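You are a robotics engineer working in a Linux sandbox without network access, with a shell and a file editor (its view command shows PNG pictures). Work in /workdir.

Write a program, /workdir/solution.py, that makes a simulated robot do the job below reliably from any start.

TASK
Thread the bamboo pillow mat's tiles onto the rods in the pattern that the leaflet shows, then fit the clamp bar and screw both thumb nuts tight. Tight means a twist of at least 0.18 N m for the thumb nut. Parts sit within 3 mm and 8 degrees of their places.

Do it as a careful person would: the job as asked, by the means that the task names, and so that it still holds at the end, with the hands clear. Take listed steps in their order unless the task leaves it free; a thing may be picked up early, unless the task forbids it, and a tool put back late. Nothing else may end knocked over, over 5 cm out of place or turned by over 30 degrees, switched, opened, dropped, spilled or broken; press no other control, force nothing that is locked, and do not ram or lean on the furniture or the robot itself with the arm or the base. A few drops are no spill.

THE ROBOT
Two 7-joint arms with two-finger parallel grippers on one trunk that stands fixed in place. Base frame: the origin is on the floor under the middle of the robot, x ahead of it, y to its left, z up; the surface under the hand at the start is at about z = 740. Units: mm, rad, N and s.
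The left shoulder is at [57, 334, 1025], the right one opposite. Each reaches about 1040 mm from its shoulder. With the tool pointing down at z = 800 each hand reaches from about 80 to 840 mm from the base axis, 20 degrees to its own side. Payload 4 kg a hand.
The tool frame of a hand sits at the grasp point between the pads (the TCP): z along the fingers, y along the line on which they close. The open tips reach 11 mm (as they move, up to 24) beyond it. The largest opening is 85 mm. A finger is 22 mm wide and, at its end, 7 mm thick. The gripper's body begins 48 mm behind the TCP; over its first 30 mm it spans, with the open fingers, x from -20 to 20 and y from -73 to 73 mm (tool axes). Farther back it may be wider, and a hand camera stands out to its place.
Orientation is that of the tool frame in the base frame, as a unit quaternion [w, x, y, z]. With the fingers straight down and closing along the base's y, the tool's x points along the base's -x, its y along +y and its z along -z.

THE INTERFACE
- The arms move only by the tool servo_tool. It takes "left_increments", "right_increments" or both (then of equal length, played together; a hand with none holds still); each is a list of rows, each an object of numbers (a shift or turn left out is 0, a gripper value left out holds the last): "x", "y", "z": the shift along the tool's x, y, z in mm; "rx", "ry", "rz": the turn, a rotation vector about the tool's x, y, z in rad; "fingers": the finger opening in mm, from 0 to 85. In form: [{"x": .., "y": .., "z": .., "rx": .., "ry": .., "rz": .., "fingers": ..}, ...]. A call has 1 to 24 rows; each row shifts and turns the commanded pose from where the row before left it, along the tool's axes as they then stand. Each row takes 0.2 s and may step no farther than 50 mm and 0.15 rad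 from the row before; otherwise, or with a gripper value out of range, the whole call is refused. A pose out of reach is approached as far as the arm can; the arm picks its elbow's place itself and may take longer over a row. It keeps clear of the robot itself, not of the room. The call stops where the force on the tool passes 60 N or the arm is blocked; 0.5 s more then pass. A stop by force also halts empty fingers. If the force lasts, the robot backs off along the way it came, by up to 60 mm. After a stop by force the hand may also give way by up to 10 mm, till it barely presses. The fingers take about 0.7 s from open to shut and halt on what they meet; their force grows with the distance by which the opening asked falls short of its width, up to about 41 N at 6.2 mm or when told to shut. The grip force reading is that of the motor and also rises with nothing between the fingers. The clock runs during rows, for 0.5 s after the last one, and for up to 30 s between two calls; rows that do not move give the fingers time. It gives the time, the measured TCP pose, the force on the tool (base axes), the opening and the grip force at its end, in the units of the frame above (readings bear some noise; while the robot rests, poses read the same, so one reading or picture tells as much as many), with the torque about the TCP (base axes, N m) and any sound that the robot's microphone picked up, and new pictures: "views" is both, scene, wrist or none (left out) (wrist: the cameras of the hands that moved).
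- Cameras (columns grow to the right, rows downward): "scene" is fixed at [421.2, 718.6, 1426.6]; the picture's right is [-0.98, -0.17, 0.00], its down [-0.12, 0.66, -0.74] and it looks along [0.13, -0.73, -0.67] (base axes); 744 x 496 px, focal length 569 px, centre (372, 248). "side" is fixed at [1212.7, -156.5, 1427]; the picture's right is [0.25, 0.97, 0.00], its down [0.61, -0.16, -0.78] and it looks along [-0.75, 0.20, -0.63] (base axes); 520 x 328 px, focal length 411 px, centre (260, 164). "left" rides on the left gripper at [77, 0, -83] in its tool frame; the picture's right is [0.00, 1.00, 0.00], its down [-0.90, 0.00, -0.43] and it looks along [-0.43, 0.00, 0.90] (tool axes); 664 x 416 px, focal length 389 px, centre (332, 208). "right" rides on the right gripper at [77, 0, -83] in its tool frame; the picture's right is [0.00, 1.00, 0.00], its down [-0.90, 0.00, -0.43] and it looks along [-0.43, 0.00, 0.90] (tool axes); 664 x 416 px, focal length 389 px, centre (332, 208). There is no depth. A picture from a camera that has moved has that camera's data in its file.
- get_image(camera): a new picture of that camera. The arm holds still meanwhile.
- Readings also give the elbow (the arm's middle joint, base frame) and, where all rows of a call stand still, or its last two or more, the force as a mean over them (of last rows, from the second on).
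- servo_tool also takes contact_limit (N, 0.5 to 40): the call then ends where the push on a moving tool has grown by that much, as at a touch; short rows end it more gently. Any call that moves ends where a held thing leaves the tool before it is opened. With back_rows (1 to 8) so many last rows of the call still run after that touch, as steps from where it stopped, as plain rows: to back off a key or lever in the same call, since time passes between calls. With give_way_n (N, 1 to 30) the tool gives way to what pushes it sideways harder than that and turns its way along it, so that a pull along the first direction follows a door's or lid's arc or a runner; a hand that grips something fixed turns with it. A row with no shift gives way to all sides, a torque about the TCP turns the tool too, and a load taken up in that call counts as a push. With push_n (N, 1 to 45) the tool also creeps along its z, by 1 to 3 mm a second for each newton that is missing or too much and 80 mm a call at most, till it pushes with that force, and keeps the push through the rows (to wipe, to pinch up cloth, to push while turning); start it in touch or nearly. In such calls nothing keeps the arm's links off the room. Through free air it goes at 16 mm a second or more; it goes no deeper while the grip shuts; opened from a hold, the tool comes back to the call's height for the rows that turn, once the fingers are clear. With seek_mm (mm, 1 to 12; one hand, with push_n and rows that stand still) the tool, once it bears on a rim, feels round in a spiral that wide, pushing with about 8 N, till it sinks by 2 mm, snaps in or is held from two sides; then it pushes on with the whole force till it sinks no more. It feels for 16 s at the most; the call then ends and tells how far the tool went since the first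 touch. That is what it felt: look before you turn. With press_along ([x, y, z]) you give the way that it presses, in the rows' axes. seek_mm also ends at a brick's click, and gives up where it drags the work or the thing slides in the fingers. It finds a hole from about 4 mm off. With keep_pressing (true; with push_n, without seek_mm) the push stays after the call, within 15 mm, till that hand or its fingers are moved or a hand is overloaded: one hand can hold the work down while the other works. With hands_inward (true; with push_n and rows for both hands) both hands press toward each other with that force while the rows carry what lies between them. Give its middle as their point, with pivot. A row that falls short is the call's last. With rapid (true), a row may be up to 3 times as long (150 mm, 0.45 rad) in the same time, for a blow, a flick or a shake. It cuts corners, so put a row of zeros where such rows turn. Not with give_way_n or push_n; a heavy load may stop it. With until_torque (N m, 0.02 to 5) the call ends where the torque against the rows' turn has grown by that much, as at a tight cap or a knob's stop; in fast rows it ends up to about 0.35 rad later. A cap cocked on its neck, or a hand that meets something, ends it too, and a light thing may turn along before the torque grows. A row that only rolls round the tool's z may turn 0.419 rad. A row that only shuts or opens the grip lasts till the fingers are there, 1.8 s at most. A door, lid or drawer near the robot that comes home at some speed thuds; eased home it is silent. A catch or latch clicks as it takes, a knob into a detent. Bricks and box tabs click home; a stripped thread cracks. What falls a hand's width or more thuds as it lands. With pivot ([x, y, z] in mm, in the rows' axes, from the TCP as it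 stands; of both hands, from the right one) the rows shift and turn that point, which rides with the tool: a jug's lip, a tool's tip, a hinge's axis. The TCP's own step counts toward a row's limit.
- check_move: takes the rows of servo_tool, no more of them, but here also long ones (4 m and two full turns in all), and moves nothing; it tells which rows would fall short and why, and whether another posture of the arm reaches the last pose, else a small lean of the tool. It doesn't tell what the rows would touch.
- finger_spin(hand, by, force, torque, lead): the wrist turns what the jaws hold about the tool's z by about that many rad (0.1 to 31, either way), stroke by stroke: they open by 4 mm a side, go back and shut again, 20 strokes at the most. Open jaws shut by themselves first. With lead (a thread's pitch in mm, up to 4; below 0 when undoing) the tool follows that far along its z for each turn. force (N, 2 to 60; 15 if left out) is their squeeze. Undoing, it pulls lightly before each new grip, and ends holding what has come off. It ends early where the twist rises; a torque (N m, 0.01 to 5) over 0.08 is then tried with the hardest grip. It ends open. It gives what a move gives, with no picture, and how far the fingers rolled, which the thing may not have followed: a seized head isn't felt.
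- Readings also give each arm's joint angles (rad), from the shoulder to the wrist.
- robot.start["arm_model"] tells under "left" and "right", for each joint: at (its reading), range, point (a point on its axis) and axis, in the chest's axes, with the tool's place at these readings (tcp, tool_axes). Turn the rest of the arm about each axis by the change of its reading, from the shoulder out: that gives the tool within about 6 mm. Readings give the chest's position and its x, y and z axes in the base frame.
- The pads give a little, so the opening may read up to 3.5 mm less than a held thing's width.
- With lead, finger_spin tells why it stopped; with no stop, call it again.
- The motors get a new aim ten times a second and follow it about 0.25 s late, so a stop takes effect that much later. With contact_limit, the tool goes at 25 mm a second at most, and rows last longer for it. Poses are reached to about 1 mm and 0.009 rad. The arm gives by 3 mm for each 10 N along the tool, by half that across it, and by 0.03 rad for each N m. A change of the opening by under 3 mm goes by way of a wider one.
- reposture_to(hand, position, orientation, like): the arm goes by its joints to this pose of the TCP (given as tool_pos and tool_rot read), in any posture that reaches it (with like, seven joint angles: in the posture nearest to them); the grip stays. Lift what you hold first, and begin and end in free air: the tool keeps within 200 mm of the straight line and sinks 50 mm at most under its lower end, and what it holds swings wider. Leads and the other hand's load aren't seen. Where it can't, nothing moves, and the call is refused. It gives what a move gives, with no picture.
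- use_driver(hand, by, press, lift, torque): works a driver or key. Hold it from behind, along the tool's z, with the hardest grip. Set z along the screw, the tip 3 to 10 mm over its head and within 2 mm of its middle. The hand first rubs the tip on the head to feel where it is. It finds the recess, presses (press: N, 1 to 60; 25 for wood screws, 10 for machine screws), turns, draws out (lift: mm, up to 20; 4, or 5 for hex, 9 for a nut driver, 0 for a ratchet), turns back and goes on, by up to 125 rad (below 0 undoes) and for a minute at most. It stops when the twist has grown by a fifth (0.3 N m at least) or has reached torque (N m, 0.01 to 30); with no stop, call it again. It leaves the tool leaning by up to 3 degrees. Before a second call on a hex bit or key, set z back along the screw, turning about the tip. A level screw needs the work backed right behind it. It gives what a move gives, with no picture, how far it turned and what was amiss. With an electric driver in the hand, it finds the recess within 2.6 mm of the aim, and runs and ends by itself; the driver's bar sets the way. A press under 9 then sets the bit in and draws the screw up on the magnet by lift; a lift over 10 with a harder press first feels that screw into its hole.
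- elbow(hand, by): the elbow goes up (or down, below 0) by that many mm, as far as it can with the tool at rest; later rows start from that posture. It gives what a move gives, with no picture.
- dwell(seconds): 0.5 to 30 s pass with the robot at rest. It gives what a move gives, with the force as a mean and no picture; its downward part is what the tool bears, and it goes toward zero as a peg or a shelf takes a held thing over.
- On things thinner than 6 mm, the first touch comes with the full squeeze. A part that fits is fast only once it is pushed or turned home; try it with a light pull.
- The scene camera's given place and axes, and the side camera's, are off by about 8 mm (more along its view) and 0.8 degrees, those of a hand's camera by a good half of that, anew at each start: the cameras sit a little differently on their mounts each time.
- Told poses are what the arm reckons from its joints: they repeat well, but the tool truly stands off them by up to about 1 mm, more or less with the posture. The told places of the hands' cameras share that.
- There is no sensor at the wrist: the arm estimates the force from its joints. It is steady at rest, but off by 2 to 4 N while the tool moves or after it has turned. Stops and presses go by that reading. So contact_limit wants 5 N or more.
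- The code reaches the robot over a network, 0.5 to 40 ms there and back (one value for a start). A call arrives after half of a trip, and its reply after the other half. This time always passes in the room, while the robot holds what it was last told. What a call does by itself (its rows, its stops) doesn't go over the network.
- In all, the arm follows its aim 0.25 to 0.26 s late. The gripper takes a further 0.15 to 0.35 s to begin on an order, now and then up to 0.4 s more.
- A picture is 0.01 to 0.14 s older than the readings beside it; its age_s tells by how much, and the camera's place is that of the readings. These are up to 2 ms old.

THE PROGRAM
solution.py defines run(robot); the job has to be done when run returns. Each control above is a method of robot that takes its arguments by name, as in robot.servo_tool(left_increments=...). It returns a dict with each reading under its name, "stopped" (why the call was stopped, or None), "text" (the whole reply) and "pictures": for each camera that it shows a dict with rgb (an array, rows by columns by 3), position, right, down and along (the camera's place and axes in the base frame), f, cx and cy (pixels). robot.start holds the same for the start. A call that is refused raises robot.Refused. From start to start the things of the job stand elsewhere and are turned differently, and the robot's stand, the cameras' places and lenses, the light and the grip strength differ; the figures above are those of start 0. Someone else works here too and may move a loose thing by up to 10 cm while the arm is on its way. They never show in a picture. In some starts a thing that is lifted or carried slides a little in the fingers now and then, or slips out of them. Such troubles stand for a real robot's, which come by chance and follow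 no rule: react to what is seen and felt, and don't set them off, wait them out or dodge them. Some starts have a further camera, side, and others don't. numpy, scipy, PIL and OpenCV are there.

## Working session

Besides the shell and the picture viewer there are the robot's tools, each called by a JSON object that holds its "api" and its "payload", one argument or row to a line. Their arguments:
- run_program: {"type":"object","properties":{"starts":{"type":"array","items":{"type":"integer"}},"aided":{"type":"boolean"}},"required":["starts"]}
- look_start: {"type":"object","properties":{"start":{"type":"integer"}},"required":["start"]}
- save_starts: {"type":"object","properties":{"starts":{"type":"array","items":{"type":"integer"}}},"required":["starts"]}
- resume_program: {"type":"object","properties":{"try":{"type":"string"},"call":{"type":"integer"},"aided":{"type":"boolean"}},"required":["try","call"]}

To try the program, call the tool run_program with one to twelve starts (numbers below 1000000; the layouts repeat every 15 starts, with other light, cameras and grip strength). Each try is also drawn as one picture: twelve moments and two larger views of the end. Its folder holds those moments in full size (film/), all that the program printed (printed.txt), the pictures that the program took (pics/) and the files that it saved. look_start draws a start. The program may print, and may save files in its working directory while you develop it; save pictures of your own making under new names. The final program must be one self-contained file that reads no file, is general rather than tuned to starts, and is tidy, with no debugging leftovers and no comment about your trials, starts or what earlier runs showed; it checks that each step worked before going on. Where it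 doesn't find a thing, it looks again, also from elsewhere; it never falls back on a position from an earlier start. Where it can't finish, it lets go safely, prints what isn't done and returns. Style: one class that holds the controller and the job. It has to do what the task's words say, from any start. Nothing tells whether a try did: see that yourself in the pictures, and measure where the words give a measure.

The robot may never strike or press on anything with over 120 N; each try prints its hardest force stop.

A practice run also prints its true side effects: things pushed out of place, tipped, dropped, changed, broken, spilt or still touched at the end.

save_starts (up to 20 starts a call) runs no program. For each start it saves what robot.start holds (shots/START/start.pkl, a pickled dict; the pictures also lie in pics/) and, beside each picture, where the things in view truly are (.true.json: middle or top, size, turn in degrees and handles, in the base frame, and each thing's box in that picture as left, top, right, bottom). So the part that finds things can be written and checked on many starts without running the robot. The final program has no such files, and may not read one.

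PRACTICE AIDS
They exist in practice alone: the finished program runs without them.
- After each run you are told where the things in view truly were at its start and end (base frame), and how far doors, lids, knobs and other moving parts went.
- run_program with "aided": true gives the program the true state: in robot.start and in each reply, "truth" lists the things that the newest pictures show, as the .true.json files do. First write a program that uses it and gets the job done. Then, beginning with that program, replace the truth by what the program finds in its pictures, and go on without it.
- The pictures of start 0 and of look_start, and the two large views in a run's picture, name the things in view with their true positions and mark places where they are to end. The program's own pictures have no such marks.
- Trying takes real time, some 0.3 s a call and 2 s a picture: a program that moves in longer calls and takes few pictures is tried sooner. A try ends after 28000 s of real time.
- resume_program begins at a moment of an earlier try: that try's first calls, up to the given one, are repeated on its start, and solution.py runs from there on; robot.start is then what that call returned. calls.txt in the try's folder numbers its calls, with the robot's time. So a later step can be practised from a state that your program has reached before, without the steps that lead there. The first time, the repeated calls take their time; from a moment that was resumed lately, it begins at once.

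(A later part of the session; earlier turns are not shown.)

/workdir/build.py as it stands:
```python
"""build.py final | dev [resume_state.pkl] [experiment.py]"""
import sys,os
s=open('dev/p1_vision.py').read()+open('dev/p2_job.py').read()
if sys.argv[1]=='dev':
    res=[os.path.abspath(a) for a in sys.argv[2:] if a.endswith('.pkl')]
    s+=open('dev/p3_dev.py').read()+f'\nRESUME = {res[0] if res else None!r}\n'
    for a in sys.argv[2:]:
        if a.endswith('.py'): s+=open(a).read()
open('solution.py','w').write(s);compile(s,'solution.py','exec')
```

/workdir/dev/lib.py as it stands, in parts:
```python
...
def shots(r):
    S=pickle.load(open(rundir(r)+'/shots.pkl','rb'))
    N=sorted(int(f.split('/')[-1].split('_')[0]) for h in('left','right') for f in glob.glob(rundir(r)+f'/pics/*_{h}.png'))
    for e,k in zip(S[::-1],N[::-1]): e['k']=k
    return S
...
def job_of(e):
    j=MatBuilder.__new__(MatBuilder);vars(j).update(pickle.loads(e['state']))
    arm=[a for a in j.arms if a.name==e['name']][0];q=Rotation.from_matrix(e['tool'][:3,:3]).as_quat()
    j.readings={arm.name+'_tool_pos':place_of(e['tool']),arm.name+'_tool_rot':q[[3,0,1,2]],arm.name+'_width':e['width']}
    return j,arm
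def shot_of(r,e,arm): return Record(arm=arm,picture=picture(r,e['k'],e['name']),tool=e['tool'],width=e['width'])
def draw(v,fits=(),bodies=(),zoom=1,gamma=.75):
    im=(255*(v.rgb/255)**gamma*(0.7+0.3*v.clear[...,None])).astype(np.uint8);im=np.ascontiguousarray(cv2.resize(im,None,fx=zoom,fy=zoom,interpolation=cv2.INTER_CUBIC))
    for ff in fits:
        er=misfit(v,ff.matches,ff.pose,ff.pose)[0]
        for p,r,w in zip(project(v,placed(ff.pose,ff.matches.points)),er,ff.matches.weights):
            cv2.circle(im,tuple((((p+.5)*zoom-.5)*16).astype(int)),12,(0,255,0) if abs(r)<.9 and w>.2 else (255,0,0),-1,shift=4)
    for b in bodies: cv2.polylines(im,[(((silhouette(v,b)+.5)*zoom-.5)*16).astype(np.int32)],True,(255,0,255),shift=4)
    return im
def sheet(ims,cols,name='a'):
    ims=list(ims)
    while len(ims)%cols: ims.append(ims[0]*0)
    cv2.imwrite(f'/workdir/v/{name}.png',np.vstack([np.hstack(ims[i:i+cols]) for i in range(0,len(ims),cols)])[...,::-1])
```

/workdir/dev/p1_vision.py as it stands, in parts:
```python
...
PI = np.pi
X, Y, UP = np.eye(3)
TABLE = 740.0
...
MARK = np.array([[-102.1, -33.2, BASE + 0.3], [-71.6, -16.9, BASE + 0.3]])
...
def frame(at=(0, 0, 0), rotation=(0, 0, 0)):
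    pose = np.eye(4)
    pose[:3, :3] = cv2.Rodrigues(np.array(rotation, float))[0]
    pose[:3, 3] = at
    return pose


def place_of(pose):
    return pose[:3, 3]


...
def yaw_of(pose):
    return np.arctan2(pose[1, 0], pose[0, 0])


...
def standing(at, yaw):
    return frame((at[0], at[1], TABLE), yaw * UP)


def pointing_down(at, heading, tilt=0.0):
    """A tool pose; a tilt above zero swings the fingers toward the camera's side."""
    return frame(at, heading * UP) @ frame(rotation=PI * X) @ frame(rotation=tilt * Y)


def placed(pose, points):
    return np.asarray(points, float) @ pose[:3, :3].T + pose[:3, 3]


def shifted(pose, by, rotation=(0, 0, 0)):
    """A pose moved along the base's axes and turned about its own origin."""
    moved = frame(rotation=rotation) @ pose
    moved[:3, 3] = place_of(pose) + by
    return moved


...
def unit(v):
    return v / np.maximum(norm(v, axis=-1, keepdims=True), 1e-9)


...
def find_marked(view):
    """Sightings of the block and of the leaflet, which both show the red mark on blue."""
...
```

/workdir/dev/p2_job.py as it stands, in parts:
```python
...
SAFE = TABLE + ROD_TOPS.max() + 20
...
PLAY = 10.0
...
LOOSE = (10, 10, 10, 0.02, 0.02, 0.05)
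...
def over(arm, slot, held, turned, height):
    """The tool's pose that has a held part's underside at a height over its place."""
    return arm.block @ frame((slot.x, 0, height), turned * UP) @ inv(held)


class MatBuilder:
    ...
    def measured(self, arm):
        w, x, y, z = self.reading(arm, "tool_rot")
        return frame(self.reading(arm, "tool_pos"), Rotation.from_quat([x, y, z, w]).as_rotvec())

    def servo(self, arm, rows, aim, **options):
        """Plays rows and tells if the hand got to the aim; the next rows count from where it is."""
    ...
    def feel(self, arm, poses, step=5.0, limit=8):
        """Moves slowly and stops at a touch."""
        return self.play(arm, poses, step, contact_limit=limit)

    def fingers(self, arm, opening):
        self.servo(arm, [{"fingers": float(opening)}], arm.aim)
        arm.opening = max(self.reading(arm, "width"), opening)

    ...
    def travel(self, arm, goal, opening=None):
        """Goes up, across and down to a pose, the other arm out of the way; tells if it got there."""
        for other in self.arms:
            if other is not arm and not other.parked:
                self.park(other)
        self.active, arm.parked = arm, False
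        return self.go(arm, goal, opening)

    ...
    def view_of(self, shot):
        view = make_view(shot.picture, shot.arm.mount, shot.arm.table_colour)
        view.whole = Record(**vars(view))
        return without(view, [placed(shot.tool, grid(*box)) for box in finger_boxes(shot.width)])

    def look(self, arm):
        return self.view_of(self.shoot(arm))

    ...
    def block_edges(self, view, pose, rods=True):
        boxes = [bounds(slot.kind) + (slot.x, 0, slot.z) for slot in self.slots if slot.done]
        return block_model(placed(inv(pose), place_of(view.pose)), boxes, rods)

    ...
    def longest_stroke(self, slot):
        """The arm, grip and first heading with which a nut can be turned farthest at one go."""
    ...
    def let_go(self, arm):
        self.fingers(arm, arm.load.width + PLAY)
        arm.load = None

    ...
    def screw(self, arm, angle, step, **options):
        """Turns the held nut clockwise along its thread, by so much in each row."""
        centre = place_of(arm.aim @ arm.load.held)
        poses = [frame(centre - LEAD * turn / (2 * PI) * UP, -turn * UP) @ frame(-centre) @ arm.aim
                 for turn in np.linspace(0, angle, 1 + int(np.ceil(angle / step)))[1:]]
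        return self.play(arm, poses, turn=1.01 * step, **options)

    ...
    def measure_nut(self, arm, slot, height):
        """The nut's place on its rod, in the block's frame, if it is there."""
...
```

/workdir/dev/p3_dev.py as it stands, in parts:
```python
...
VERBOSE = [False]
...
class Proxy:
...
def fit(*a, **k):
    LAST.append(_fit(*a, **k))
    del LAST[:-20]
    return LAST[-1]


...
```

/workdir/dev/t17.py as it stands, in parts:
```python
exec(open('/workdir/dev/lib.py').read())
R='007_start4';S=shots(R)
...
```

{"api": "run_program", "payload": {
  "starts": [0,6,13,11]
}}

```text
start 0: the program ran to its end; ended at 415 s after 188 calls; force stops 0; side effects: none; picture: runs/011_start0/film.png
truly, at the start (base frame, mm): threading block middle [529.0, 65.0, 820.0], turned -95.0 degrees; bamboo tile middle [713.0, 95.0, 755.0], turned -107.0 degrees; bamboo tile middle [358.0, -79.0, 755.0], turned 144.0 degrees; bamboo tile middle [681.0, 244.0, 755.0], turned 40.0 degrees; half tile middle [567.0, -119.0, 755.0], turned -54.0 degrees; bamboo tile middle [428.0, 121.0, 755.0], turned 154.0 degrees; bamboo tile middle [571.0, 251.0, 755.0], turned -46.0 degrees; bamboo tile middle [713.0, -281.0, 755.0], turned 55.0 degrees; half tile middle [611.0, 125.0, 755.0], turned 68.0 degrees; bamboo tile middle [612.0, 330.0, 755.0], turned -2.0 degrees; bamboo tile middle [625.0, 20.0, 755.0], turned -109.0 degrees; bamboo tile middle [642.0, -58.0, 755.0], turned -94.0 degrees; half tile middle [652.0, -172.0, 755.0], turned 72.0 degrees; bamboo tile middle [376.0, 17.0, 755.0], turned -109.0 degrees; bamboo tile middle [518.0, -259.0, 755.0], turned -166.0 degrees; bamboo tile middle [400.0, 255.0, 755.0], turned -113.0 degrees
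truly, at the end (base frame, mm): threading block middle [529.0, 65.0, 820.0], turned -95.0 degrees; bamboo tile middle [713.0, 95.0, 755.0], turned -107.0 degrees; bamboo tile middle [358.0, -79.0, 755.0], turned 144.0 degrees; bamboo tile middle [681.0, 244.0, 755.0], turned 40.0 degrees; half tile middle [567.0, -119.0, 755.0], turned -54.0 degrees; bamboo tile middle [428.0, 121.0, 755.0], turned 154.0 degrees; bamboo tile middle [571.0, 251.0, 755.0], turned -46.0 degrees; bamboo tile middle [713.0, -281.0, 755.0], turned 55.0 degrees; half tile middle [611.0, 125.0, 755.0], turned 68.0 degrees; bamboo tile middle [612.0, 330.0, 755.0], turned -2.0 degrees; bamboo tile middle [625.0, 20.0, 755.0], turned -109.0 degrees; bamboo tile middle [642.0, -58.0, 755.0], turned -94.0 degrees; half tile middle [652.0, -172.0, 755.0], turned 72.0 degrees; bamboo tile middle [376.0, 17.0, 755.0], turned -109.0 degrees; bamboo tile middle [518.0, -259.0, 755.0], turned -166.0 degrees; bamboo tile middle [400.0, 255.0, 755.0], turned -113.0 degrees

start 6: the program ran to its end; ended at 604 s after 158 calls; force stops 0; side effects: bm nut0 is still touched; picture: runs/011_start6/film.png
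truly, at the start (base frame, mm): threading block middle [726.0, 104.0, 820.0], turned 163.0 degrees; bamboo tile middle [584.0, -177.0, 755.0], turned -137.0 degrees; bamboo tile middle [596.0, 3.0, 755.0], turned 10.0 degrees; bamboo tile middle [832.0, 297.0, 755.0], turned 34.0 degrees; half tile middle [608.0, -93.0, 755.0], turned -67.0 degrees; bamboo tile middle [680.0, 229.0, 755.0], turned 142.0 degrees; bamboo tile middle [761.0, 251.0, 755.0], turned -171.0 degrees; bamboo tile middle [702.0, -140.0, 755.0], turned -7.0 degrees; half tile middle [563.0, 388.0, 755.0], turned 25.0 degrees; bamboo tile middle [460.0, 309.0, 755.0], turned 99.0 degrees; bamboo tile middle [795.0, -74.0, 755.0], turned 90.0 degrees; bamboo tile middle [706.0, -2.0, 755.0], turned 175.0 degrees; half tile middle [498.0, -103.0, 755.0], turned -8.0 degrees; bamboo tile middle [531.0, -46.0, 755.0], turned -3.0 degrees; bamboo tile middle [722.0, -82.0, 755.0], turned -71.0 degrees; bamboo tile middle [497.0, 222.0, 755.0], turned -158.0 degrees
truly, at the end (base frame, mm): threading block middle [726.0, 104.0, 820.0], turned 163.0 degrees; bamboo tile middle [584.0, -177.0, 755.0], turned -137.0 degrees; bamboo tile middle [596.0, 3.0, 755.0], turned 10.0 degrees; bamboo tile middle [832.0, 297.0, 755.0], turned 34.0 degrees; half tile middle [608.0, -93.0, 755.0], turned -67.0 degrees; bamboo tile middle [680.0, 229.0, 755.0], turned 142.0 degrees; bamboo tile middle [761.0, 251.0, 755.0], turned -171.0 degrees; bamboo tile middle [702.0, -140.0, 755.0], turned -7.0 degrees; half tile middle [563.0, 388.0, 755.0], turned 25.0 degrees; bamboo tile middle [460.0, 309.0, 755.0], turned 99.0 degrees; bamboo tile middle [795.0, -74.0, 755.0], turned 90.0 degrees; bamboo tile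 middle [706.0, -2.0, 755.0], turned 175.0 degrees; half tile middle [498.0, -103.0, 755.0], turned -8.0 degrees; bamboo tile middle [531.0, -46.0, 755.0], turned -3.0 degrees; bamboo tile middle [722.0, -82.0, 755.0], turned -71.0 degrees; bamboo tile middle [497.0, 222.0, 755.0], turned -158.0 degrees

start 13: the program ran to its end; ended at 479 s after 196 calls; force stops 0; side effects: none; picture: runs/011_start13/film.png
truly, at the start (base frame, mm): threading block middle [535.0, -213.0, 820.0], turned -91.0 degrees; bamboo tile middle [426.0, -467.0, 755.0], turned -31.0 degrees; bamboo tile middle [664.0, -290.0, 755.0], turned 162.0 degrees; bamboo tile middle [430.0, -27.0, 755.0], turned -19.0 degrees; half tile middle [413.0, -137.0, 755.0], turned -40.0 degrees; bamboo tile middle [587.0, 148.0, 755.0], turned 57.0 degrees; bamboo tile middle [671.0, 48.0, 755.0], turned -52.0 degrees; bamboo tile middle [354.0, -118.0, 755.0], turned -170.0 degrees; half tile middle [381.0, 142.0, 755.0], turned -129.0 degrees; bamboo tile middle [759.0, 194.0, 755.0], turned 141.0 degrees; bamboo tile middle [390.0, -78.0, 755.0], turned 1.0 degrees; bamboo tile middle [676.0, -347.0, 755.0], turned -162.0 degrees; half tile middle [421.0, -271.0, 755.0], turned -169.0 degrees; bamboo tile middle [698.0, -142.0, 755.0], turned -101.0 degrees; bamboo tile middle [654.0, -213.0, 755.0], turned 120.0 degrees; bamboo tile middle [569.0, 21.0, 755.0], turned 159.0 degrees
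truly, at the end (base frame, mm): threading block middle [536.0, -212.0, 820.0], turned -91.0 degrees; bamboo tile middle [426.0, -467.0, 755.0], turned -31.0 degrees; bamboo tile middle [664.0, -290.0, 755.0], turned 162.0 degrees; bamboo tile middle [430.0, -27.0, 755.0], turned -19.0 degrees; half tile middle [413.0, -137.0, 755.0], turned -40.0 degrees; bamboo tile middle [587.0, 148.0, 755.0], turned 57.0 degrees; bamboo tile middle [671.0, 48.0, 755.0], turned -52.0 degrees; bamboo tile middle [354.0, -118.0, 755.0], turned -170.0 degrees; half tile middle [381.0, 142.0, 755.0], turned -129.0 degrees; bamboo tile middle [759.0, 194.0, 755.0], turned 141.0 degrees; bamboo tile middle [390.0, -78.0, 755.0], turned 1.0 degrees; bamboo tile middle [676.0, -347.0, 755.0], turned -162.0 degrees; half tile middle [421.0, -271.0, 755.0], turned -169.0 degrees; bamboo tile middle [698.0, -142.0, 755.0], turned -101.0 degrees; bamboo tile middle [654.0, -213.0, 755.0], turned 120.0 degrees; bamboo tile middle [569.0, 21.0, 755.0], turned 159.0 degrees

start 11: the program ran to its end; ended at 538 s after 221 calls; force stops 0; side effects: none; picture: runs/011_start11/film.png
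truly, at the start (base frame, mm): threading block middle [403.0, 28.0, 820.0], turned -159.0 degrees; bamboo tile middle [674.0, 81.0, 755.0], turned 5.0 degrees; bamboo tile middle [445.0, -245.0, 755.0], turned 42.0 degrees; bamboo tile middle [604.0, 263.0, 755.0], turned 49.0 degrees; half tile middle [578.0, -7.0, 755.0], turned -128.0 degrees; bamboo tile middle [408.0, 203.0, 755.0], turned 122.0 degrees; bamboo tile middle [448.0, 382.0, 755.0], turned -88.0 degrees; bamboo tile middle [619.0, -219.0, 755.0], turned -139.0 degrees; half tile middle [385.0, 361.0, 755.0], turned 145.0 degrees; bamboo tile middle [727.0, 409.0, 755.0], turned -79.0 degrees; bamboo tile middle [779.0, -125.0, 755.0], turned 115.0 degrees; bamboo tile middle [801.0, -201.0, 755.0], turned 103.0 degrees; half tile middle [569.0, -56.0, 755.0], turned -179.0 degrees; bamboo tile middle [412.0, 146.0, 755.0], turned 156.0 degrees; bamboo tile middle [597.0, 44.0, 755.0], turned -145.0 degrees; bamboo tile middle [704.0, -68.0, 755.0], turned -172.0 degrees
truly, at the end (base frame, mm): threading block middle [403.0, 28.0, 820.0], turned -160.0 degrees; bamboo tile middle [674.0, 81.0, 755.0], turned 5.0 degrees; bamboo tile middle [445.0, -245.0, 755.0], turned 42.0 degrees; bamboo tile middle [604.0, 263.0, 755.0], turned 49.0 degrees; half tile middle [578.0, -7.0, 755.0], turned -128.0 degrees; bamboo tile middle [408.0, 203.0, 755.0], turned 122.0 degrees; bamboo tile middle [448.0, 382.0, 755.0], turned -88.0 degrees; bamboo tile middle [619.0, -219.0, 755.0], turned -139.0 degrees; half tile middle [385.0, 361.0, 755.0], turned 145.0 degrees; bamboo tile middle [727.0, 409.0, 755.0], turned -79.0 degrees; bamboo tile middle [779.0, -125.0, 755.0], turned 115.0 degrees; bamboo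 tile middle [801.0, -201.0, 755.0], turned 103.0 degrees; half tile middle [569.0, -56.0, 755.0], turned -179.0 degrees; bamboo tile middle [412.0, 146.0, 755.0], turned 156.0 degrees; bamboo tile middle [597.0, 44.0, 755.0], turned -145.0 degrees; bamboo tile middle [704.0, -68.0, 755.0], turned -172.0 degrees
```

```bash
cd /workdir; cat runs/011_start0/log.txt | cut -c1-230 | head -60
```

```text
[14] calib 6 ll [-0.4 -0.8  4.4][8.5 2.4 9. ] [0. 0. 0.][0. 0. 0.]
[31] calib 14 llrrrrllll [0.7 3.8 6.3][9.5 3.4 4.4] [1.4 4.4 7.9][ 7.7  3.2 -3.8]
[31] calib 14 llrrrrllll [0.6 3.8 6.3][9.4 3.8 4.6] [1.5 4.5 7.9][ 8.   3.1 -3.8]
[31] block <529.1 65.3 740.0 y-94.7> leaflet <768.5 73.6 740.0 y-3.7>
[31] parts 19 bar<666.4 86.4 741.3 y91.8>1.9 dark<426.9 121.5 738.8 y-26.0>1.9 dark<398.6 255.9 738.5 y67.4>1.8 dark<625.4 20.2 739.0 y70.8>1.6 dark<570.8 251.9 739.0 y-46.1>1.9 dark<356.5 -78.6 738.6 y-36.0>1.9 green<611.1 125.1 
[31]   search f [529.1  65.3 740. ] -> True 
[31] missing [] real 70
[31]   plan -> {part={kind=nut pose=<486.0 269.3 739.8 y8.3> score=1.88 misses=0} tool=<486.0 269.3 765.7 y-30.0> tilt=0 width=26.40 arm=L spot=None cost=0.01} 
[37]     . 12 [] <535.4 143.1 946.9 y-34.8> e [-0.1  0.1  0. ] F [-0.3, 0.3, -2.0] Tz 0.16 w 26.9 g 40.5 q7 0.079 t 71.6 real 4
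[38]   load True score 0.68 0.68 moved [0.5 0.6 1. ] [ 1. 26.  0.] y -0.8 w 26.9
[38]   block True 0.85 422 moved [-0.3 -0.1  0. ] <529.1 65.5 740.0 y-94.7>
[39]     . 6 ['contact_limit'] <534.7 143.7 928.3 y-34.8> e [0.5 0.9 1.5] F [0.5, 1.2, 3.9] Tz -0.19 w 26.9 g 40.8 q7 0.065 t 73.5 real 2
[40]    STOPPED row 2 (left hand): it sank and bears again, or is held from two sides
[40]    extra servo_tool {'the left tool went since the first touch': [-1.8, -0.3, -6.9]}
[40]     . 2 ['push_n', 'seek_mm', 'press_along'] <533.0 143.5 921.4 y-35.4> e [-1.7 -0.2 -6.9] F [1.1, 0.8, 2.5] Tz -0.05 w 26.9 g 40.8 q7 0.072 t 90.7 real 22
[40]    nut height 156.6
[41]     . 6 [] <533.6 144.0 921.4 y-64.2> e [ 0.6 -0.2  0.1] F [0.4, 0.7, 1.4] Tz -0.01 w 26.9 g 40.3 q7 0.522 t 92.4 real 3
[42]     . 1 [] <532.4 143.8 921.4 y-64.2> e [-1.2 -0.2  0. ] F [0.5, 0.3, 0.9] Tz -0.09 w 36.7 g 0.0 q7 0.52 t 93.5 real 1
[42]   start_nut -> True
[42]   longest_stroke nut:the thumb nut by the red mark -> {arm=L grip={part={kind=nut pose=<0.0 0.0 0.0 y0.0>} tool=<0.0 0.0 25.9 y0.0> tilt=0 width=26.40} turned=-2.62 angle=5.24 worth=5.54} 
[46]   block True 0.69 280 moved [1.2 0.2 0. ] <529.2 64.3 740.0 y-94.5>
[46]   NUT [-78.1  -0.  156.8] 0.85 real 131
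[48]     . 1 [] <535.1 141.9 922.1 y115.5> e [ 0.  -0.1 -0.1] F [0.2, 0.1, 2.0] Tz -0.1 w 26.9 g 18.4 q7 -2.215 t 105.2 real 2
[49]    STOPPED row 9 (left hand): the torque grew by the amount asked
[49]     . 23 ['rapid', 'until_torque'] <534.0 142.2 921.9 y8.4> e [-1.   0.3  0.5] F [-2.7, -0.3, -1.9] Tz 0.07 w 26.9 g 18.1 q7 -0.618 t 108.8 real 6
[50]     . 1 [] <534.0 142.2 921.9 y8.4> e [0. 0. 0.] F [-1.7, -0.1, -2.1] Tz 0.09 w 36.0 g 0.1 q7 -0.618 t 109.9 real 2
[53]   block True 0.77 287 moved [-0.1 -0.1  0. ] <529.0 64.5 740.0 y-94.7>
[53]   NUT [-78.1  -0.2 156.9] 0.81 real 145
[55]     . 1 [] <534.7 142.6 922.8 y115.5> e [-0.6  0.   0.3] F [-0.9, 1.0, 3.5] Tz 0.21 w 25.8 g 11.7 q7 -2.238 t 117.3 real 1
[56]     . 23 ['rapid', 'until_torque'] <534.4 142.3 922.5 y175.0> e [-0.2 -0.3  0.4] F [-2.0, -0.5, 0.9] Tz -0.32 w 25.2 g 8.2 q7 2.283 t 122.6 real 8
[57]     . 1 [] <535.3 142.6 922.2 y175.4> e [ 0.9  0.3 -0.3] F [0.0, -0.6, 1.2] Tz -0.25 w 36.7 g 0.1 q7 2.279 t 123.7 real 2
[61]   block True 0.77 284 moved [-0.6 -0.3  0. ] <528.8 65.1 740.0 y-94.7>
[61]   NUT [-77.9  -0.  156.2] 0.85 real 168
[63]     . 1 [] <535.0 142.3 921.8 y115.2> e [-0.7 -0.6  0. ] F [-0.9, 1.5, 0.5] Tz 0.13 w 26.9 g 15.5 q7 -2.269 t 137.0 real 1
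[64]     . 23 ['rapid', 'until_torque'] <534.9 142.3 921.4 y175.2> e [-0.  -0.   0.3] F [-1.4, -2.5, 0.8] Tz -0.12 w 26.9 g 14.9 q7 2.246 t 142.3 real 9
[65]     . 1 [] <535.4 142.6 921.6 y175.2> e [0.5 0.3 0.2] F [2.2, -2.2, 1.1] Tz -0.01 w 36.0 g 0.1 q7 2.25 t 143.6 real 1
[69]   block True 0.71 283 moved [0.1 0.3 0. ] <529.1 64.9 740.0 y-94.7>
[69]   NUT [-77.7   0.1 155.7] 0.88 real 190
[71]     . 1 [] <535.2 141.5 921.0 y115.0> e [-1.2 -0.5  0.3] F [-0.9, -1.9, 1.6] Tz -0.19 w 26.9 g 15.4 q7 -2.311 t 156.9 real 1
[72]    STOPPED row 3 (left hand): the torque grew by the amount asked
[72]     . 23 ['rapid', 'until_torque'] <534.7 141.6 920.9 y84.7> e [-0.5  0.1  0.6] F [-2.2, -2.0, -2.0] Tz 0.22 w 26.9 g 16.0 q7 -1.868 t 158.2 real 2
[73]     . 1 [] <534.7 141.6 921.0 y84.7> e [0.  0.  0.1] F [-2.3, -1.1, -2.4] Tz 0.14 w 36.0 g 0.1 q7 -1.868 t 159.3 real 1
[76]   block True 0.73 282 moved [-0.  -0.1  0. ] <529.0 65.0 740.0 y-94.7>
[76]   NUT [-77.8  -0.1 155.7] 0.9 real 198
[78]     . 1 [] <534.7 142.8 920.9 y115.0> e [0.  0.1 0.1] F [0.0, -1.1, 1.3] Tz -0.1 w 24.8 g 6.8 q7 -2.318 t 164.9 real 2
[79]    STOPPED row 3 (left hand): the torque grew by the amount asked
[79]     . 23 ['rapid', 'until_torque'] <534.8 142.7 920.8 y92.1> e [ 0.2 -0.2  0.6] F [-2.5, -0.5, 0.3] Tz 0.22 w 24.8 g 7.2 q7 -1.993 t 166.0 real 2
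[80]     . 1 [] <534.8 142.7 920.8 y92.1> e [0. 0. 0.] F [-2.3, -0.5, -0.2] Tz 0.25 w 36.7 g 0.1 q7 -1.993 t 167.3 real 1
[83]   block True 0.68 283 moved [0.2 0.2 0. ] <529.1 64.7 740.0 y-94.6>
[83]   NUT [-78.1  -0.3 155.6] 0.82 real 208
[85]     . 1 [] <534.6 142.9 920.5 y115.6> e [-0.3 -0.2  0.2] F [-2.4, -0.7, 1.5] Tz 0.0 w 26.9 g 18.6 q7 -2.347 t 172.7 real 1
[86]     . 23 ['rapid', 'until_torque'] <534.6 142.6 920.2 y175.2> e [ 0.  -0.3  0.4] F [1.0, -2.5, 0.5] Tz -0.02 w 26.9 g 18.7 q7 2.18 t 179.3 real 9
[87]     . 1 [] <534.8 143.0 920.2 y175.2> e [0.2 0.4 0. ] F [2.4, -1.7, 1.7] Tz -0.13 w 36.0 g 0.1 q7 2.18 t 180.7 real 1
[91]   block True 0.74 287 moved [-0.1  0.1  0. ] <529.3 64.8 740.0 y-94.7>
[91]   NUT [-78.   -0.2 154.4] 0.82 real 230
[93]     . 1 [] <535.1 141.8 919.7 y115.1> e [-0.2 -1.1  0.3] F [1.2, -1.6, -0.8] Tz 0.09 w 25.8 g 11.2 q7 -2.368 t 194.6 real 2
[94]     . 23 ['rapid', 'until_torque'] <534.6 142.4 919.7 y175.1> e [-0.5  0.6  0.7] F [-0.9, -0.9, 1.1] Tz -0.11 w 24.8 g 8.5 q7 2.164 t 199.9 real 8
[95]     . 1 [] <535.6 142.5 919.6 y175.0> e [ 1.   0.1 -0.1] F [2.7, 0.1, 0.6] Tz -0.2 w 36.7 g 0.1 q7 2.166 t 201.0 real 2
[99]   block True 0.74 287 moved [-0.2 -0.3  0. ] <529.0 65.0 740.0 y-94.7>
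[99]   NUT [-77.7  -0.  154.1] 0.83 real 255
```

```bash
cd /workdir && for s in 0 6 13 11; do echo "=== $s"; L=runs/011_start$s/log.txt; grep -E "calib|missing|END|off |unwind|search|Error|thud|plan|start_nut|nut height|since the|tighten|fasten|longest" $L | cut -c1-200 | sed 's/{part={kind=nut pose=<0.0 0.0 0.0 y0.0>} tool=<0.0 0.0 25.9 y0.0>//' | head -24; grep NUT $L | awk '{gsub(/[\[\]]/," "); printf "%s ", $5}'; echo; done
```

```text
=== 0
[14] calib 6 ll [-0.4 -0.8  4.4][8.5 2.4 9. ] [0. 0. 0.][0. 0. 0.]
[31] calib 14 llrrrrllll [0.7 3.8 6.3][9.5 3.4 4.4] [1.4 4.4 7.9][ 7.7  3.2 -3.8]
[31] calib 14 llrrrrllll [0.6 3.8 6.3][9.4 3.8 4.6] [1.5 4.5 7.9][ 8.   3.1 -3.8]
[31]   search f [529.1  65.3 740. ] -> True 
[31] missing [] real 70
[31]   plan -> {part={kind=nut pose=<486.0 269.3 739.8 y8.3> score=1.88 misses=0} tool=<486.0 269.3 765.7 y-30.0> tilt=0 width=26.40 arm=L spot=None cost=0.01} 
[40]    extra servo_tool {'the left tool went since the first touch': [-1.8, -0.3, -6.9]}
[40]    nut height 156.6
[42]   start_nut -> True
[42]   longest_stroke nut:the thumb nut by the red mark -> {arm=L grip= tilt=0 width=26.40} turned=-2.62 angle=5.24 worth=5.54} 
[188]   fasten nut:the thumb nut by the red mark -> False cpu 4
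[188] END ['tile 4 of row 1', 'tile 1 of row 1', 'tile 2 of row 1', 'tile 3 of row 1', 'tile 1 of row 2', 'tile 2 of row 2', 'tile 3 of row 2', 'tile 4 of row 2', 'tile 4 of row 3', 'tile 1 of row 3',
156.8 156.9 156.2 155.7 155.7 155.6 154.4 154.1 153.3 152.5 152.3 152. 152.5 152.4 152.2 152.5 152.3 152.4 152.1 
=== 6
[2]    off left True <501.9 345.6 1070.2 y-179.9> [-0.3  0.3  0.3] [ 0. -2.  0.] [2.285, -0.693, 1.628, 1.428, 0.695, 1.642, 2.56]
[3]   unwind L -> None 
[4]    off left True <394.3 187.1 1040.4 y-170.6> [-0.2 -0.2  0.5] [ 2.8 -0.6 -1.8] [2.625, -0.597, 1.696, 1.614, 0.508, 1.587, 2.009]
[6]    off left True <394.5 187.3 1119.5 y-170.6> [ 0.2  0.2 -0.9] [ 0.  -0.5 -1.2] [2.637, -0.534, 1.66, 1.398, 0.456, 1.801, 2.066]
[7]   unwind L -> None 
[8]    off left True <574.3 195.4 1036.7 y-163.3> [ 0.7 -0.8 -0.2] [ 2.6 -3.7  2.6] [2.815, -0.812, 1.868, 1.173, 0.773, 1.644, 2.091]
[10]    off left True <574.2 195.7 1117.4 y-163.3> [-0.1  0.3  0.7] [ 0.1 -4.8  1.8] [2.899, -0.759, 1.869, 0.918, 0.759, 1.852, 2.183]
[11]   unwind L -> None 
[12]    off left True <735.7 203.7 1025.4 y-160.6> [-5.4  3.3 -1.8] [  5.9   6.8 -10.6] [3.063, -1.072, 1.822, 0.531, 1.15, 1.742, 2.356]
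[14]    off left True <600.3 204.4 1106.4 y-160.6> [0.3 0.7 1. ] [ 2.5  2.3 -7.2] [2.782, -0.82, 1.634, 1.065, 0.958, 1.751, 2.04]
[15]   unwind L -> None 
[16]    off left True <410.7 539.7 1041.2 y-128.6> [ 0.7 -0.3  1.2] [ 3.5 -2.7 -2.2] [1.676, -0.63, 1.63, 1.613, 0.634, 1.499, 2.161]
[22] calib 6 l [  0.1   5.4 -25.8][41.6  7.7  3.5] [0. 0. 0.][0. 0. 0.]
[33]    off left True <410.4 539.4 1120.9 y-128.6> [-0.3 -0.3 -0.3] [ 2.5 -1.9 -1.6] [1.693, -0.56, 1.599, 1.393, 0.569, 1.703, 2.241]
[34]   unwind L -> None 
[35]    off left False <655.8 135.9 982.1 y178.3> [-20.5  28.4   2.2] [ 3.9 -6.1  3.4] [3.061, -1.127, 1.655, 0.819, 1.192, 1.81, 2.405]
[36]    off left True <600.2 136.5 1062.2 y178.4> [0.2 0.6 0.1] [-4.   2.1  2. ] [3.023, -0.976, 1.621, 0.888, 1.065, 1.894, 2.332]
[37]   unwind L -> None 
[38]    off left False <656.2 136.6 980.1 y178.6> [-20.1  29.1   0.2] [-3.9  6.1  9.4] [3.061, -1.157, 1.587, 0.808, 1.246, 1.841, 2.396]
[39]    off left True <599.5 136.6 1060.1 y178.6> [-0.5  0.   0. ] [-0. -2.  0.] [3.019, -0.983, 1.616, 0.89, 1.065, 1.897, 2.327]
[40]   unwind L -> None 
[41]    off left False <655.3 135.8 980.5 y178.3> [-21.   28.3   0.6] [0.  2.  3.4] [3.063, -1.155, 1.587, 0.812, 1.251, 1.843, 2.396]
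[42]    off left True <599.2 135.8 1060.9 y178.3> [-0.8  0.   0.4] [ 2. -0. -0.] [3.025, -0.983, 1.614, 0.887, 1.072, 1.902, 2.328]
[43]   unwind L -> None 

=== 13
[15] calib 6 r [0. 0. 0.][0. 0. 0.] [-0.  -0.3  1.5][0.8 4.8 2.2]
[33] calib 14 rrrrrlll [ 1.3  0.9 10.6][-1.1  1.1  4. ] [-3.2  0.1  1.2][2.6 5.7 1.4]
[33] calib 14 rrrrrlll [ 1.3  0.9 10.6][-1.1  1.1  4. ] [-3.2  0.1  1.1][2.6 5.7 1.5]
[33]   search f [ 535.8 -212.6  740. ] -> True 
[33] missing [] real 82
[33]   plan -> {part={kind=nut pose=<584.2 -385.0 740.0 y3.7> score=1.91 misses=0} tool=<584.2 -385.0 765.9 y0.0> tilt=0 width=26.40 arm=R spot=None cost=0.26} 
[43]    extra servo_tool {'the right tool went since the first touch': [-0.6, -0.2, -6.1]}
[43]    nut height 157.5
[45]   start_nut -> True
[45]   longest_stroke nut:the thumb nut by the red mark -> {arm=R grip= tilt=0 width=26.40} turned=-1.57 angle=5.24 worth=5.54} 
[196]   fasten nut:the thumb nut by the red mark -> False cpu 5
[196] END ['tile 4 of row 1', 'tile 1 of row 1', 'tile 2 of row 1', 'tile 3 of row 1', 'tile 1 of row 2', 'tile 2 of row 2', 'tile 3 of row 2', 'tile 4 of row 2', 'tile 4 of row 3', 'tile 1 of row 3',
157.1 156.6 156.1 155.4 154.7 154.2 153.4 152.9 152.8 152.5 152.5 152.6 152.5 152.7 152.5 152.6 152.4 152.6 152.6 
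=== 11
[15] calib 6  [0. 0. 0.][0. 0. 0.] [0. 0. 0.][0. 0. 0.]
[29] calib 12 ll [ 0.4 -0.4 -0.3][ 1.6  2.5 -3.4] [0. 0. 0.][0. 0. 0.]
[46] calib 20 llll [-2.6 -2.  -1.7][ 0.2  3.4 -4.2] [0. 0. 0.][0. 0. 0.]
[56] calib 24 llrrlll [-1.6 -1.9 -1.3][ 0.8  1.2 -3.5] [  3.4  10.  -10.3][22.   1.6 -0.6]
[56]   search f [402.1  28.7 740. ] -> True 
[56] missing [] real 157
[56]   plan -> {part={kind=nut pose=<530.7 -132.8 739.9 y-2.3> score=1.83 misses=0} tool=<530.7 -132.8 765.8 y30.0> tilt=0 width=26.40 arm=R spot=None cost=0.01} 
[59]   plan -> {part={kind=nut pose=<662.5 430.9 740.0 y-4.1> score=1.94 misses=0} tool=<662.5 430.9 765.9 y0.0> tilt=0 width=26.40 arm=L spot=None cost=0.26} 
[69]    extra servo_tool {'the left tool went since the first touch': [-1.8, 1.3, -6.8]}
[69]    nut height 157.7
[71]   start_nut -> True
[71]   longest_stroke nut:the thumb nut by the red mark -> {arm=L grip= tilt=0 width=26.40} turned=-1.57 angle=5.24 worth=5.54} 
[221]   fasten nut:the thumb nut by the red mark -> False cpu 5
[221] END ['tile 4 of row 1', 'tile 1 of row 1', 'tile 2 of row 1', 'tile 3 of row 1', 'tile 1 of row 2', 'tile 2 of row 2', 'tile 3 of row 2', 'tile 4 of row 2', 'tile 4 of row 3', 'tile 1 of row 3',
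159.4 159. 158.2 157.5 157. 156.1 155.9 154.6 154.8 155. 154.9 155.1 155.2 155. 154.7 154.9 155.1 154.8 154.8 
```

```bash
cd /workdir && grep -A40 "NUT.*152.5" runs/011_start0/log.txt | grep -v "block" | cut -c1-200 | head -36;  python3 - <<'EOF'
import pickle
for s in range(15):
    d=pickle.load(open(f'shots/{s}/start.pkl','rb'));print(s,d['left_joint angles'][:6],d['left_tool_pos'],d['right_joint angles'][:6],d['right_tool_pos'])
EOF
```

```text
[115]   NUT [-78.1   0.  152.5] 0.82 real 297
[117]     . 1 [] <535.0 142.5 918.1 y115.4> e [-0.8 -0.1  0.3] F [-4.0, 0.9, -1.0] Tz 0.12 w 26.9 g 15.3 q7 -2.457 t 255.8 real 2
[118]     . 23 ['rapid', 'until_torque'] <535.8 142.3 918.5 y175.4> e [ 0.8 -0.2  1.1] F [1.0, 0.0, 3.9] Tz -0.1 w 25.2 g 11.2 q7 2.098 t 262.1 real 9
[119]     . 1 [] <535.7 142.3 918.4 y175.4> e [-0.1  0.  -0.1] F [1.0, 0.3, 3.3] Tz -0.16 w 36.7 g 0.1 q7 2.098 t 263.2 real 1
[123]   NUT [-77.9  -0.  152.3] 0.83 real 321
[125]     . 1 [] <535.0 142.2 917.4 y115.3> e [-0.4 -0.4  0.3] F [-2.4, 1.2, 0.8] Tz 0.16 w 26.5 g 15.0 q7 -2.485 t 276.6 real 1
[126]     . 23 ['rapid', 'until_torque'] <536.1 142.4 917.6 y175.1> e [1.1 0.2 0.9] F [1.5, -1.1, 1.2] Tz -0.12 w 25.8 g 12.7 q7 2.091 t 284.6 real 10
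[127]     . 1 [] <536.1 142.4 917.6 y175.1> e [0. 0. 0.] F [1.3, -1.4, 1.5] Tz -0.04 w 36.4 g 0.2 q7 2.091 t 285.7 real 2
[131]   NUT [-78.1  -0.1 152. ] 0.79 real 346
[133]     . 1 [] <535.0 142.3 916.9 y115.5> e [-0.6 -0.3  0. ] F [-2.7, -1.3, 0.8] Tz 0.07 w 25.8 g 11.5 q7 -2.517 t 299.2 real 1
[134]     . 23 ['rapid', 'until_torque'] <536.6 142.1 917.5 y175.0> e [ 1.6 -0.2  1.3] F [1.8, 0.7, 1.5] Tz -0.18 w 25.8 g 12.5 q7 2.073 t 306.8 real 11
[135]     . 1 [] <536.6 142.1 917.5 y175.0> e [0. 0. 0.] F [1.5, 1.1, 1.2] Tz -0.16 w 36.4 g 0.0 q7 2.073 t 308.4 real 2
[139]   NUT [-77.7  -0.  152.5] 0.78 real 371
[141]     . 1 [] <534.8 142.6 917.6 y115.3> e [0.2 0.  0.2] F [-0.5, 1.3, -0.4] Tz 0.09 w 25.8 g 11.6 q7 -2.543 t 321.8 real 1
[142]    STOPPED row 3 (left hand): the torque grew by the amount asked
[142]     . 23 ['rapid', 'until_torque'] <534.8 142.7 917.6 y103.1> e [0.  0.1 0.7] F [-0.6, -0.6, 0.1] Tz 0.06 w 26.9 g 19.3 q7 -2.375 t 322.8 real 2
[143]     . 1 [] <534.9 142.7 917.6 y103.1> e [0.1 0.  0. ] F [-0.9, -0.6, 0.1] Tz 0.17 w 36.0 g 0.0 q7 -2.375 t 323.9 real 1
[146]   NUT [-77.8  -0.  152.4] 0.81 real 379
[148]     . 1 [] <535.2 142.2 917.8 y115.4> e [-0.1 -0.1  0.2] F [-2.8, -1.4, 0.9] Tz 0.08 w 25.8 g 11.7 q7 -2.548 t 329.2 real 1
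[149]    STOPPED row 2 (left hand): the torque grew by the amount asked
[149]     . 23 ['rapid', 'until_torque'] <535.4 141.6 917.6 y111.5> e [ 0.2 -0.6  0.5] F [-1.4, 0.9, -1.6] Tz -0.08 w 26.5 g 18.3 q7 -2.508 t 330.1 real 1
[150]     . 1 [] <535.5 141.6 917.7 y111.5> e [0.1 0.  0.1] F [-1.0, 0.1, -1.5] Tz -0.02 w 36.7 g 0.0 q7 -2.508 t 331.2 real 1
[153]   NUT [-77.9  -0.1 152.2] 0.78 real 388
[155]     . 1 [] <535.1 142.2 917.4 y115.5> e [-0.1 -0.1  0.1] F [-0.1, -0.7, 2.0] Tz 0.1 w 25.8 g 11.0 q7 -2.562 t 337.0 real 2
[156]     . 23 ['rapid', 'until_torque'] <535.3 142.3 918.1 y175.3> e [0.2 0.1 1.4] F [1.0, 2.5, 1.6] Tz -0.02 w 25.8 g 13.0 q7 2.042 t 345.5 real 12
[157]     . 1 [] <535.3 142.3 918.1 y175.3> e [0. 0. 0.] F [1.5, 1.1, 1.8] Tz 0.0 w 36.4 g 0.0 q7 2.042 t 347.0 real 2
[161]   NUT [-78.1  -0.1 152.5] 0.78 real 415
[163]     . 1 [] <535.1 142.3 918.0 y115.2> e [-0.8 -0.2  0.1] F [-1.5, 1.0, -0.1] Tz 0.15 w 25.8 g 11.7 q7 -2.578 t 360.2 real 1
[164]     . 23 ['rapid', 'until_torque'] <536.4 142.5 918.6 y175.1> e [1.3 0.2 1.3] F [4.9, -0.6, 4.9] Tz -0.17 w 25.8 g 13.1 q7 2.042 t 366.5 real 9
[165]     . 1 [] <536.0 142.5 918.1 y175.0> e [-0.4  0.  -0.5] F [1.9, -0.9, 2.4] Tz -0.01 w 36.4 g 0.1 q7 2.042 t 367.6 real 2
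[169]   NUT [-77.7   0.1 152.3] 0.83 real 439
[171]     . 1 [] <535.2 142.6 918.4 y115.4> e [-0.4 -0.1  1.1] F [-4.3, 1.0, 1.1] Tz 0.05 w 25.8 g 11.8 q7 -2.599 t 381.1 real 1
[172]    STOPPED row 5 (left hand): the torque grew by the amount asked
[172]     . 23 ['rapid', 'until_torque'] <535.5 144.2 918.2 y75.1> e [0.3 1.6 0.5] F [-1.0, 0.2, -1.3] Tz 0.16 w 25.5 g 12.5 q7 -2.004 t 382.9 real 2
[173]     . 1 [] <535.6 143.1 918.1 y75.1> e [ 0.1 -1.1 -0.1] F [-0.5, -0.8, -0.4] Tz 0.0 w 36.0 g 0.1 q7 -2.005 t 384.0 real 1
[176]   NUT [-77.9  -0.  152.4] 0.79 real 450
0 [-0.625, 0.44, -1.161, 1.428, 0.401, 1.531] [466.2, 278.5, 1088.9] [-0.241, 0.548, -0.876, 1.45, 0.426, 1.34] [506.4, -196.7, 1007.8]
1 [-0.075, 0.508, -0.674, 1.335, 0.312, 1.403] [514.7, 174.6, 1034.2] [-0.604, 0.579, -1.299, 1.491, 0.557, 1.491] [477.1, -260.5, 1049.2]
2 [-0.058, 0.567, -0.731, 1.333, 0.374, 1.381] [520.6, 154.0, 1014.9] [-0.724, 0.675, -1.471, 1.6, 0.677, 1.485] [464.1, -283.5, 1024.8]
3 [-0.141, 0.412, -0.557, 1.496, 0.222, 1.299] [494.8, 224.9, 1018.6] [0.134, 0.354, -0.539, 1.379, 0.18, 1.457] [443.9, -118.8, 1076.3]
4 [-0.515, 0.328, -1.171, 1.527, 0.304, 1.491] [411.5, 205.1, 1091.0] [-0.206, 0.565, -0.855, 1.436, 0.428, 1.333] [510.1, -186.3, 1001.9]
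5 [-0.106, 0.438, -0.59, 1.398, 0.243, 1.379] [503.6, 204.2, 1039.7] [-0.471, 0.59, -1.094, 1.588, 0.536, 1.297] [487.2, -239.7, 986.7]
6 [2.279, -0.771, 1.686, 1.618, 0.771, 1.456] [502.2, 345.3, 989.9] [0.052, 0.368, -0.651, 1.403, 0.223, 1.442] [443.0, -122.9, 1070.2]
7 [0.62, 0.562, 1.098, 1.553, -0.508, 1.339] [517.8, 354.9, 993.7] [0.157, 0.398, -0.552, 1.428, 0.208, 1.375] [447.9, -103.9, 1044.8]
8 [-0.696, 0.62, -1.22, 1.609, 0.597, 1.34] [486.1, 312.0, 992.5] [0.325, 0.433, -0.382, 1.41, 0.161, 1.33] [454.0, -75.4, 1024.4]
9 [-0.168, 0.216, -0.651, 1.559, 0.133, 1.41] [415.0, 198.1, 1077.9] [-0.628, 0.525, -1.297, 1.414, 0.506, 1.573] [471.5, -270.4, 1085.6]
10 [-0.054, 0.351, -0.38, 1.47, 0.131, 1.347] [489.3, 236.6, 1042.2] [-0.211, 0.279, -0.801, 1.487, 0.202, 1.459] [423.3, -180.5, 1087.0]
11 [-0.838, 0.531, -1.393, 1.607, 0.527, 1.447] [446.6, 310.7, 1046.3] [-0.173, 0.436, 0.625, 1.349, -0.253, 1.435] [462.3, -583.4, 1051.1]
12 [-0.525, 0.424, -1.016, 1.47, 0.36, 1.445] [473.4, 267.7, 1063.9] [-0.188, 0.555, -0.822, 1.436, 0.408, 1.326] [510.6, -186.4, 1002.0]
13 [0.143, 0.59, -0.55, 1.196, 0.298, 1.433] [532.4, 107.8, 1025.5] [0.089, 0.511, 0.724, 1.422, -0.34, 1.335] [516.4, -497.8, 1004.5]
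14 [0.654, 0.311, -0.117, 1.573, 0.037, 1.258] [373.9, 41.6, 1019.8] [-0.728, 0.691, -1.477, 1.618, 0.691, 1.475] [463.3, -284.7, 1017.4]
```

```bash
cd /workdir && ls runs/011_start0/*.pkl && cat > dev/e4.py <<'EOF'


LIMIT = 900


def experiment(job):
    Proxy.n = 188
    slot = job.slots[17]
    stroke = job.longest_stroke(slot)
    arm, grip = stroke.arm, stroke.grip
    arm.load, arm.aim, arm.opening = None, job.measured(arm), 36.4
    VERBOSE[0] = True
    for steps, step in ((8, 0.02), (14, 0.05)):
        job.travel(arm, over(arm, slot, grip.held, stroke.turned - 1, SAFE - TABLE - 2), grip.width + PLAY)
        at = job.measure_nut(arm, slot, 152.3)
        job.feel(arm, [arm.block @ frame(at - 0.5 * UP, (stroke.turned - 1) * UP) @ inv(grip.held)])
        arm.load = Record(kind="nut", held=grip.held, width=grip.width)
        job.servo(arm, [{}], arm.aim)
        job.fingers(arm, 0)
        for k in range(steps):
            job.screw(arm, step, step)
        job.let_go(arm)
    job.travel(arm, over(arm, slot, grip.held, stroke.turned - 1, SAFE - TABLE - 2), grip.width + PLAY)
    at = job.measure_nut(arm, slot, 152.3)
    job.travel(arm, pointing_down(placed(arm.block, (slot.x, -60, 215)), yaw_of(arm.block) - PI / 2, -0.7))
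    job.look(arm)
EOF
python3 build.py dev runs/011_start0/state3*.pkl dev/e4.py
cat > /tmp/t.py <<'EOF'
exec(open('/workdir/dev/lib.py').read())
R='011_start11';S=[e for e in shots(R) if e['n']<=56]
j,_=job_of(S[-1]);A={a.name:a for a in j.arms}
for a in j.arms:a.mount=np.eye(4)
j.block=standing((403,28),np.radians(-159))
ims=[]
for e in S[:6]+S[12:]:
    v=j.view_of(shot_of(R,e,A[e['name']]))
    F=[]
    for deeper in (0,-12,12):
        g=shifted(j.block,deeper*unit(placed(j.block,MARK.mean(0))-place_of(v.pose)))
        r=fit(v,j.block_edges(v,g,rods=False),g,LOOSE,(12,8,5,4,3)).pose;F.append(fit(v,j.block_edges(v,r),r,LOOSE,(3,2,2)))
    f=max(F,key=lambda f:f.score)
    im=draw(v,[f]);cv2.putText(im,f"{e['n']}{e['name'][0]} {f.score:.2f} {len(f.matches.points)} m{len(find_marked(v))}",(5,25),0,.8,(255,255,0),2);ims.append(cv2.resize(im,None,fx=.75,fy=.75,interpolation=cv2.INTER_AREA))
sheet(ims[:16],4)
EOF
python3 /tmp/t.py
```

```text
runs/011_start0/shots.pkl
runs/011_start0/state36.pkl
```

{"api": "resume_program", "payload": {
  "try": "011_start0",
  "call": 188
}}

```text
start 0: the program ran to its end; ended at 462 s after 42 calls; force stops 0; side effects: none; picture: runs/012_start0/film.png
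truly, at the start (base frame, mm): threading block middle [529.0, 65.0, 820.0], turned -95.0 degrees; bamboo tile middle [713.0, 95.0, 755.0], turned -107.0 degrees; bamboo tile middle [358.0, -79.0, 755.0], turned 144.0 degrees; bamboo tile middle [681.0, 244.0, 755.0], turned 40.0 degrees; half tile middle [567.0, -119.0, 755.0], turned -54.0 degrees; bamboo tile middle [428.0, 121.0, 755.0], turned 154.0 degrees; bamboo tile middle [571.0, 251.0, 755.0], turned -46.0 degrees; bamboo tile middle [713.0, -281.0, 755.0], turned 55.0 degrees; half tile middle [611.0, 125.0, 755.0], turned 68.0 degrees; bamboo tile middle [612.0, 330.0, 755.0], turned -2.0 degrees; bamboo tile middle [625.0, 20.0, 755.0], turned -109.0 degrees; bamboo tile middle [642.0, -58.0, 755.0], turned -94.0 degrees; half tile middle [652.0, -172.0, 755.0], turned 72.0 degrees; bamboo tile middle [376.0, 17.0, 755.0], turned -109.0 degrees; bamboo tile middle [518.0, -259.0, 755.0], turned -166.0 degrees; bamboo tile middle [400.0, 255.0, 755.0], turned -113.0 degrees
truly, at the end (base frame, mm): threading block middle [529.0, 65.0, 820.0], turned -95.0 degrees; bamboo tile middle [713.0, 95.0, 755.0], turned -107.0 degrees; bamboo tile middle [358.0, -79.0, 755.0], turned 144.0 degrees; bamboo tile middle [681.0, 244.0, 755.0], turned 40.0 degrees; half tile middle [567.0, -119.0, 755.0], turned -54.0 degrees; bamboo tile middle [428.0, 121.0, 755.0], turned 154.0 degrees; bamboo tile middle [571.0, 251.0, 755.0], turned -46.0 degrees; bamboo tile middle [713.0, -281.0, 755.0], turned 55.0 degrees; half tile middle [611.0, 125.0, 755.0], turned 68.0 degrees; bamboo tile middle [612.0, 330.0, 755.0], turned -2.0 degrees; bamboo tile middle [625.0, 20.0, 755.0], turned -109.0 degrees; bamboo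 tile middle [642.0, -58.0, 755.0], turned -94.0 degrees; half tile middle [652.0, -172.0, 755.0], turned 72.0 degrees; bamboo tile middle [376.0, 17.0, 755.0], turned -109.0 degrees; bamboo tile middle [518.0, -259.0, 755.0], turned -166.0 degrees; bamboo tile middle [400.0, 255.0, 755.0], turned -113.0 degrees
```

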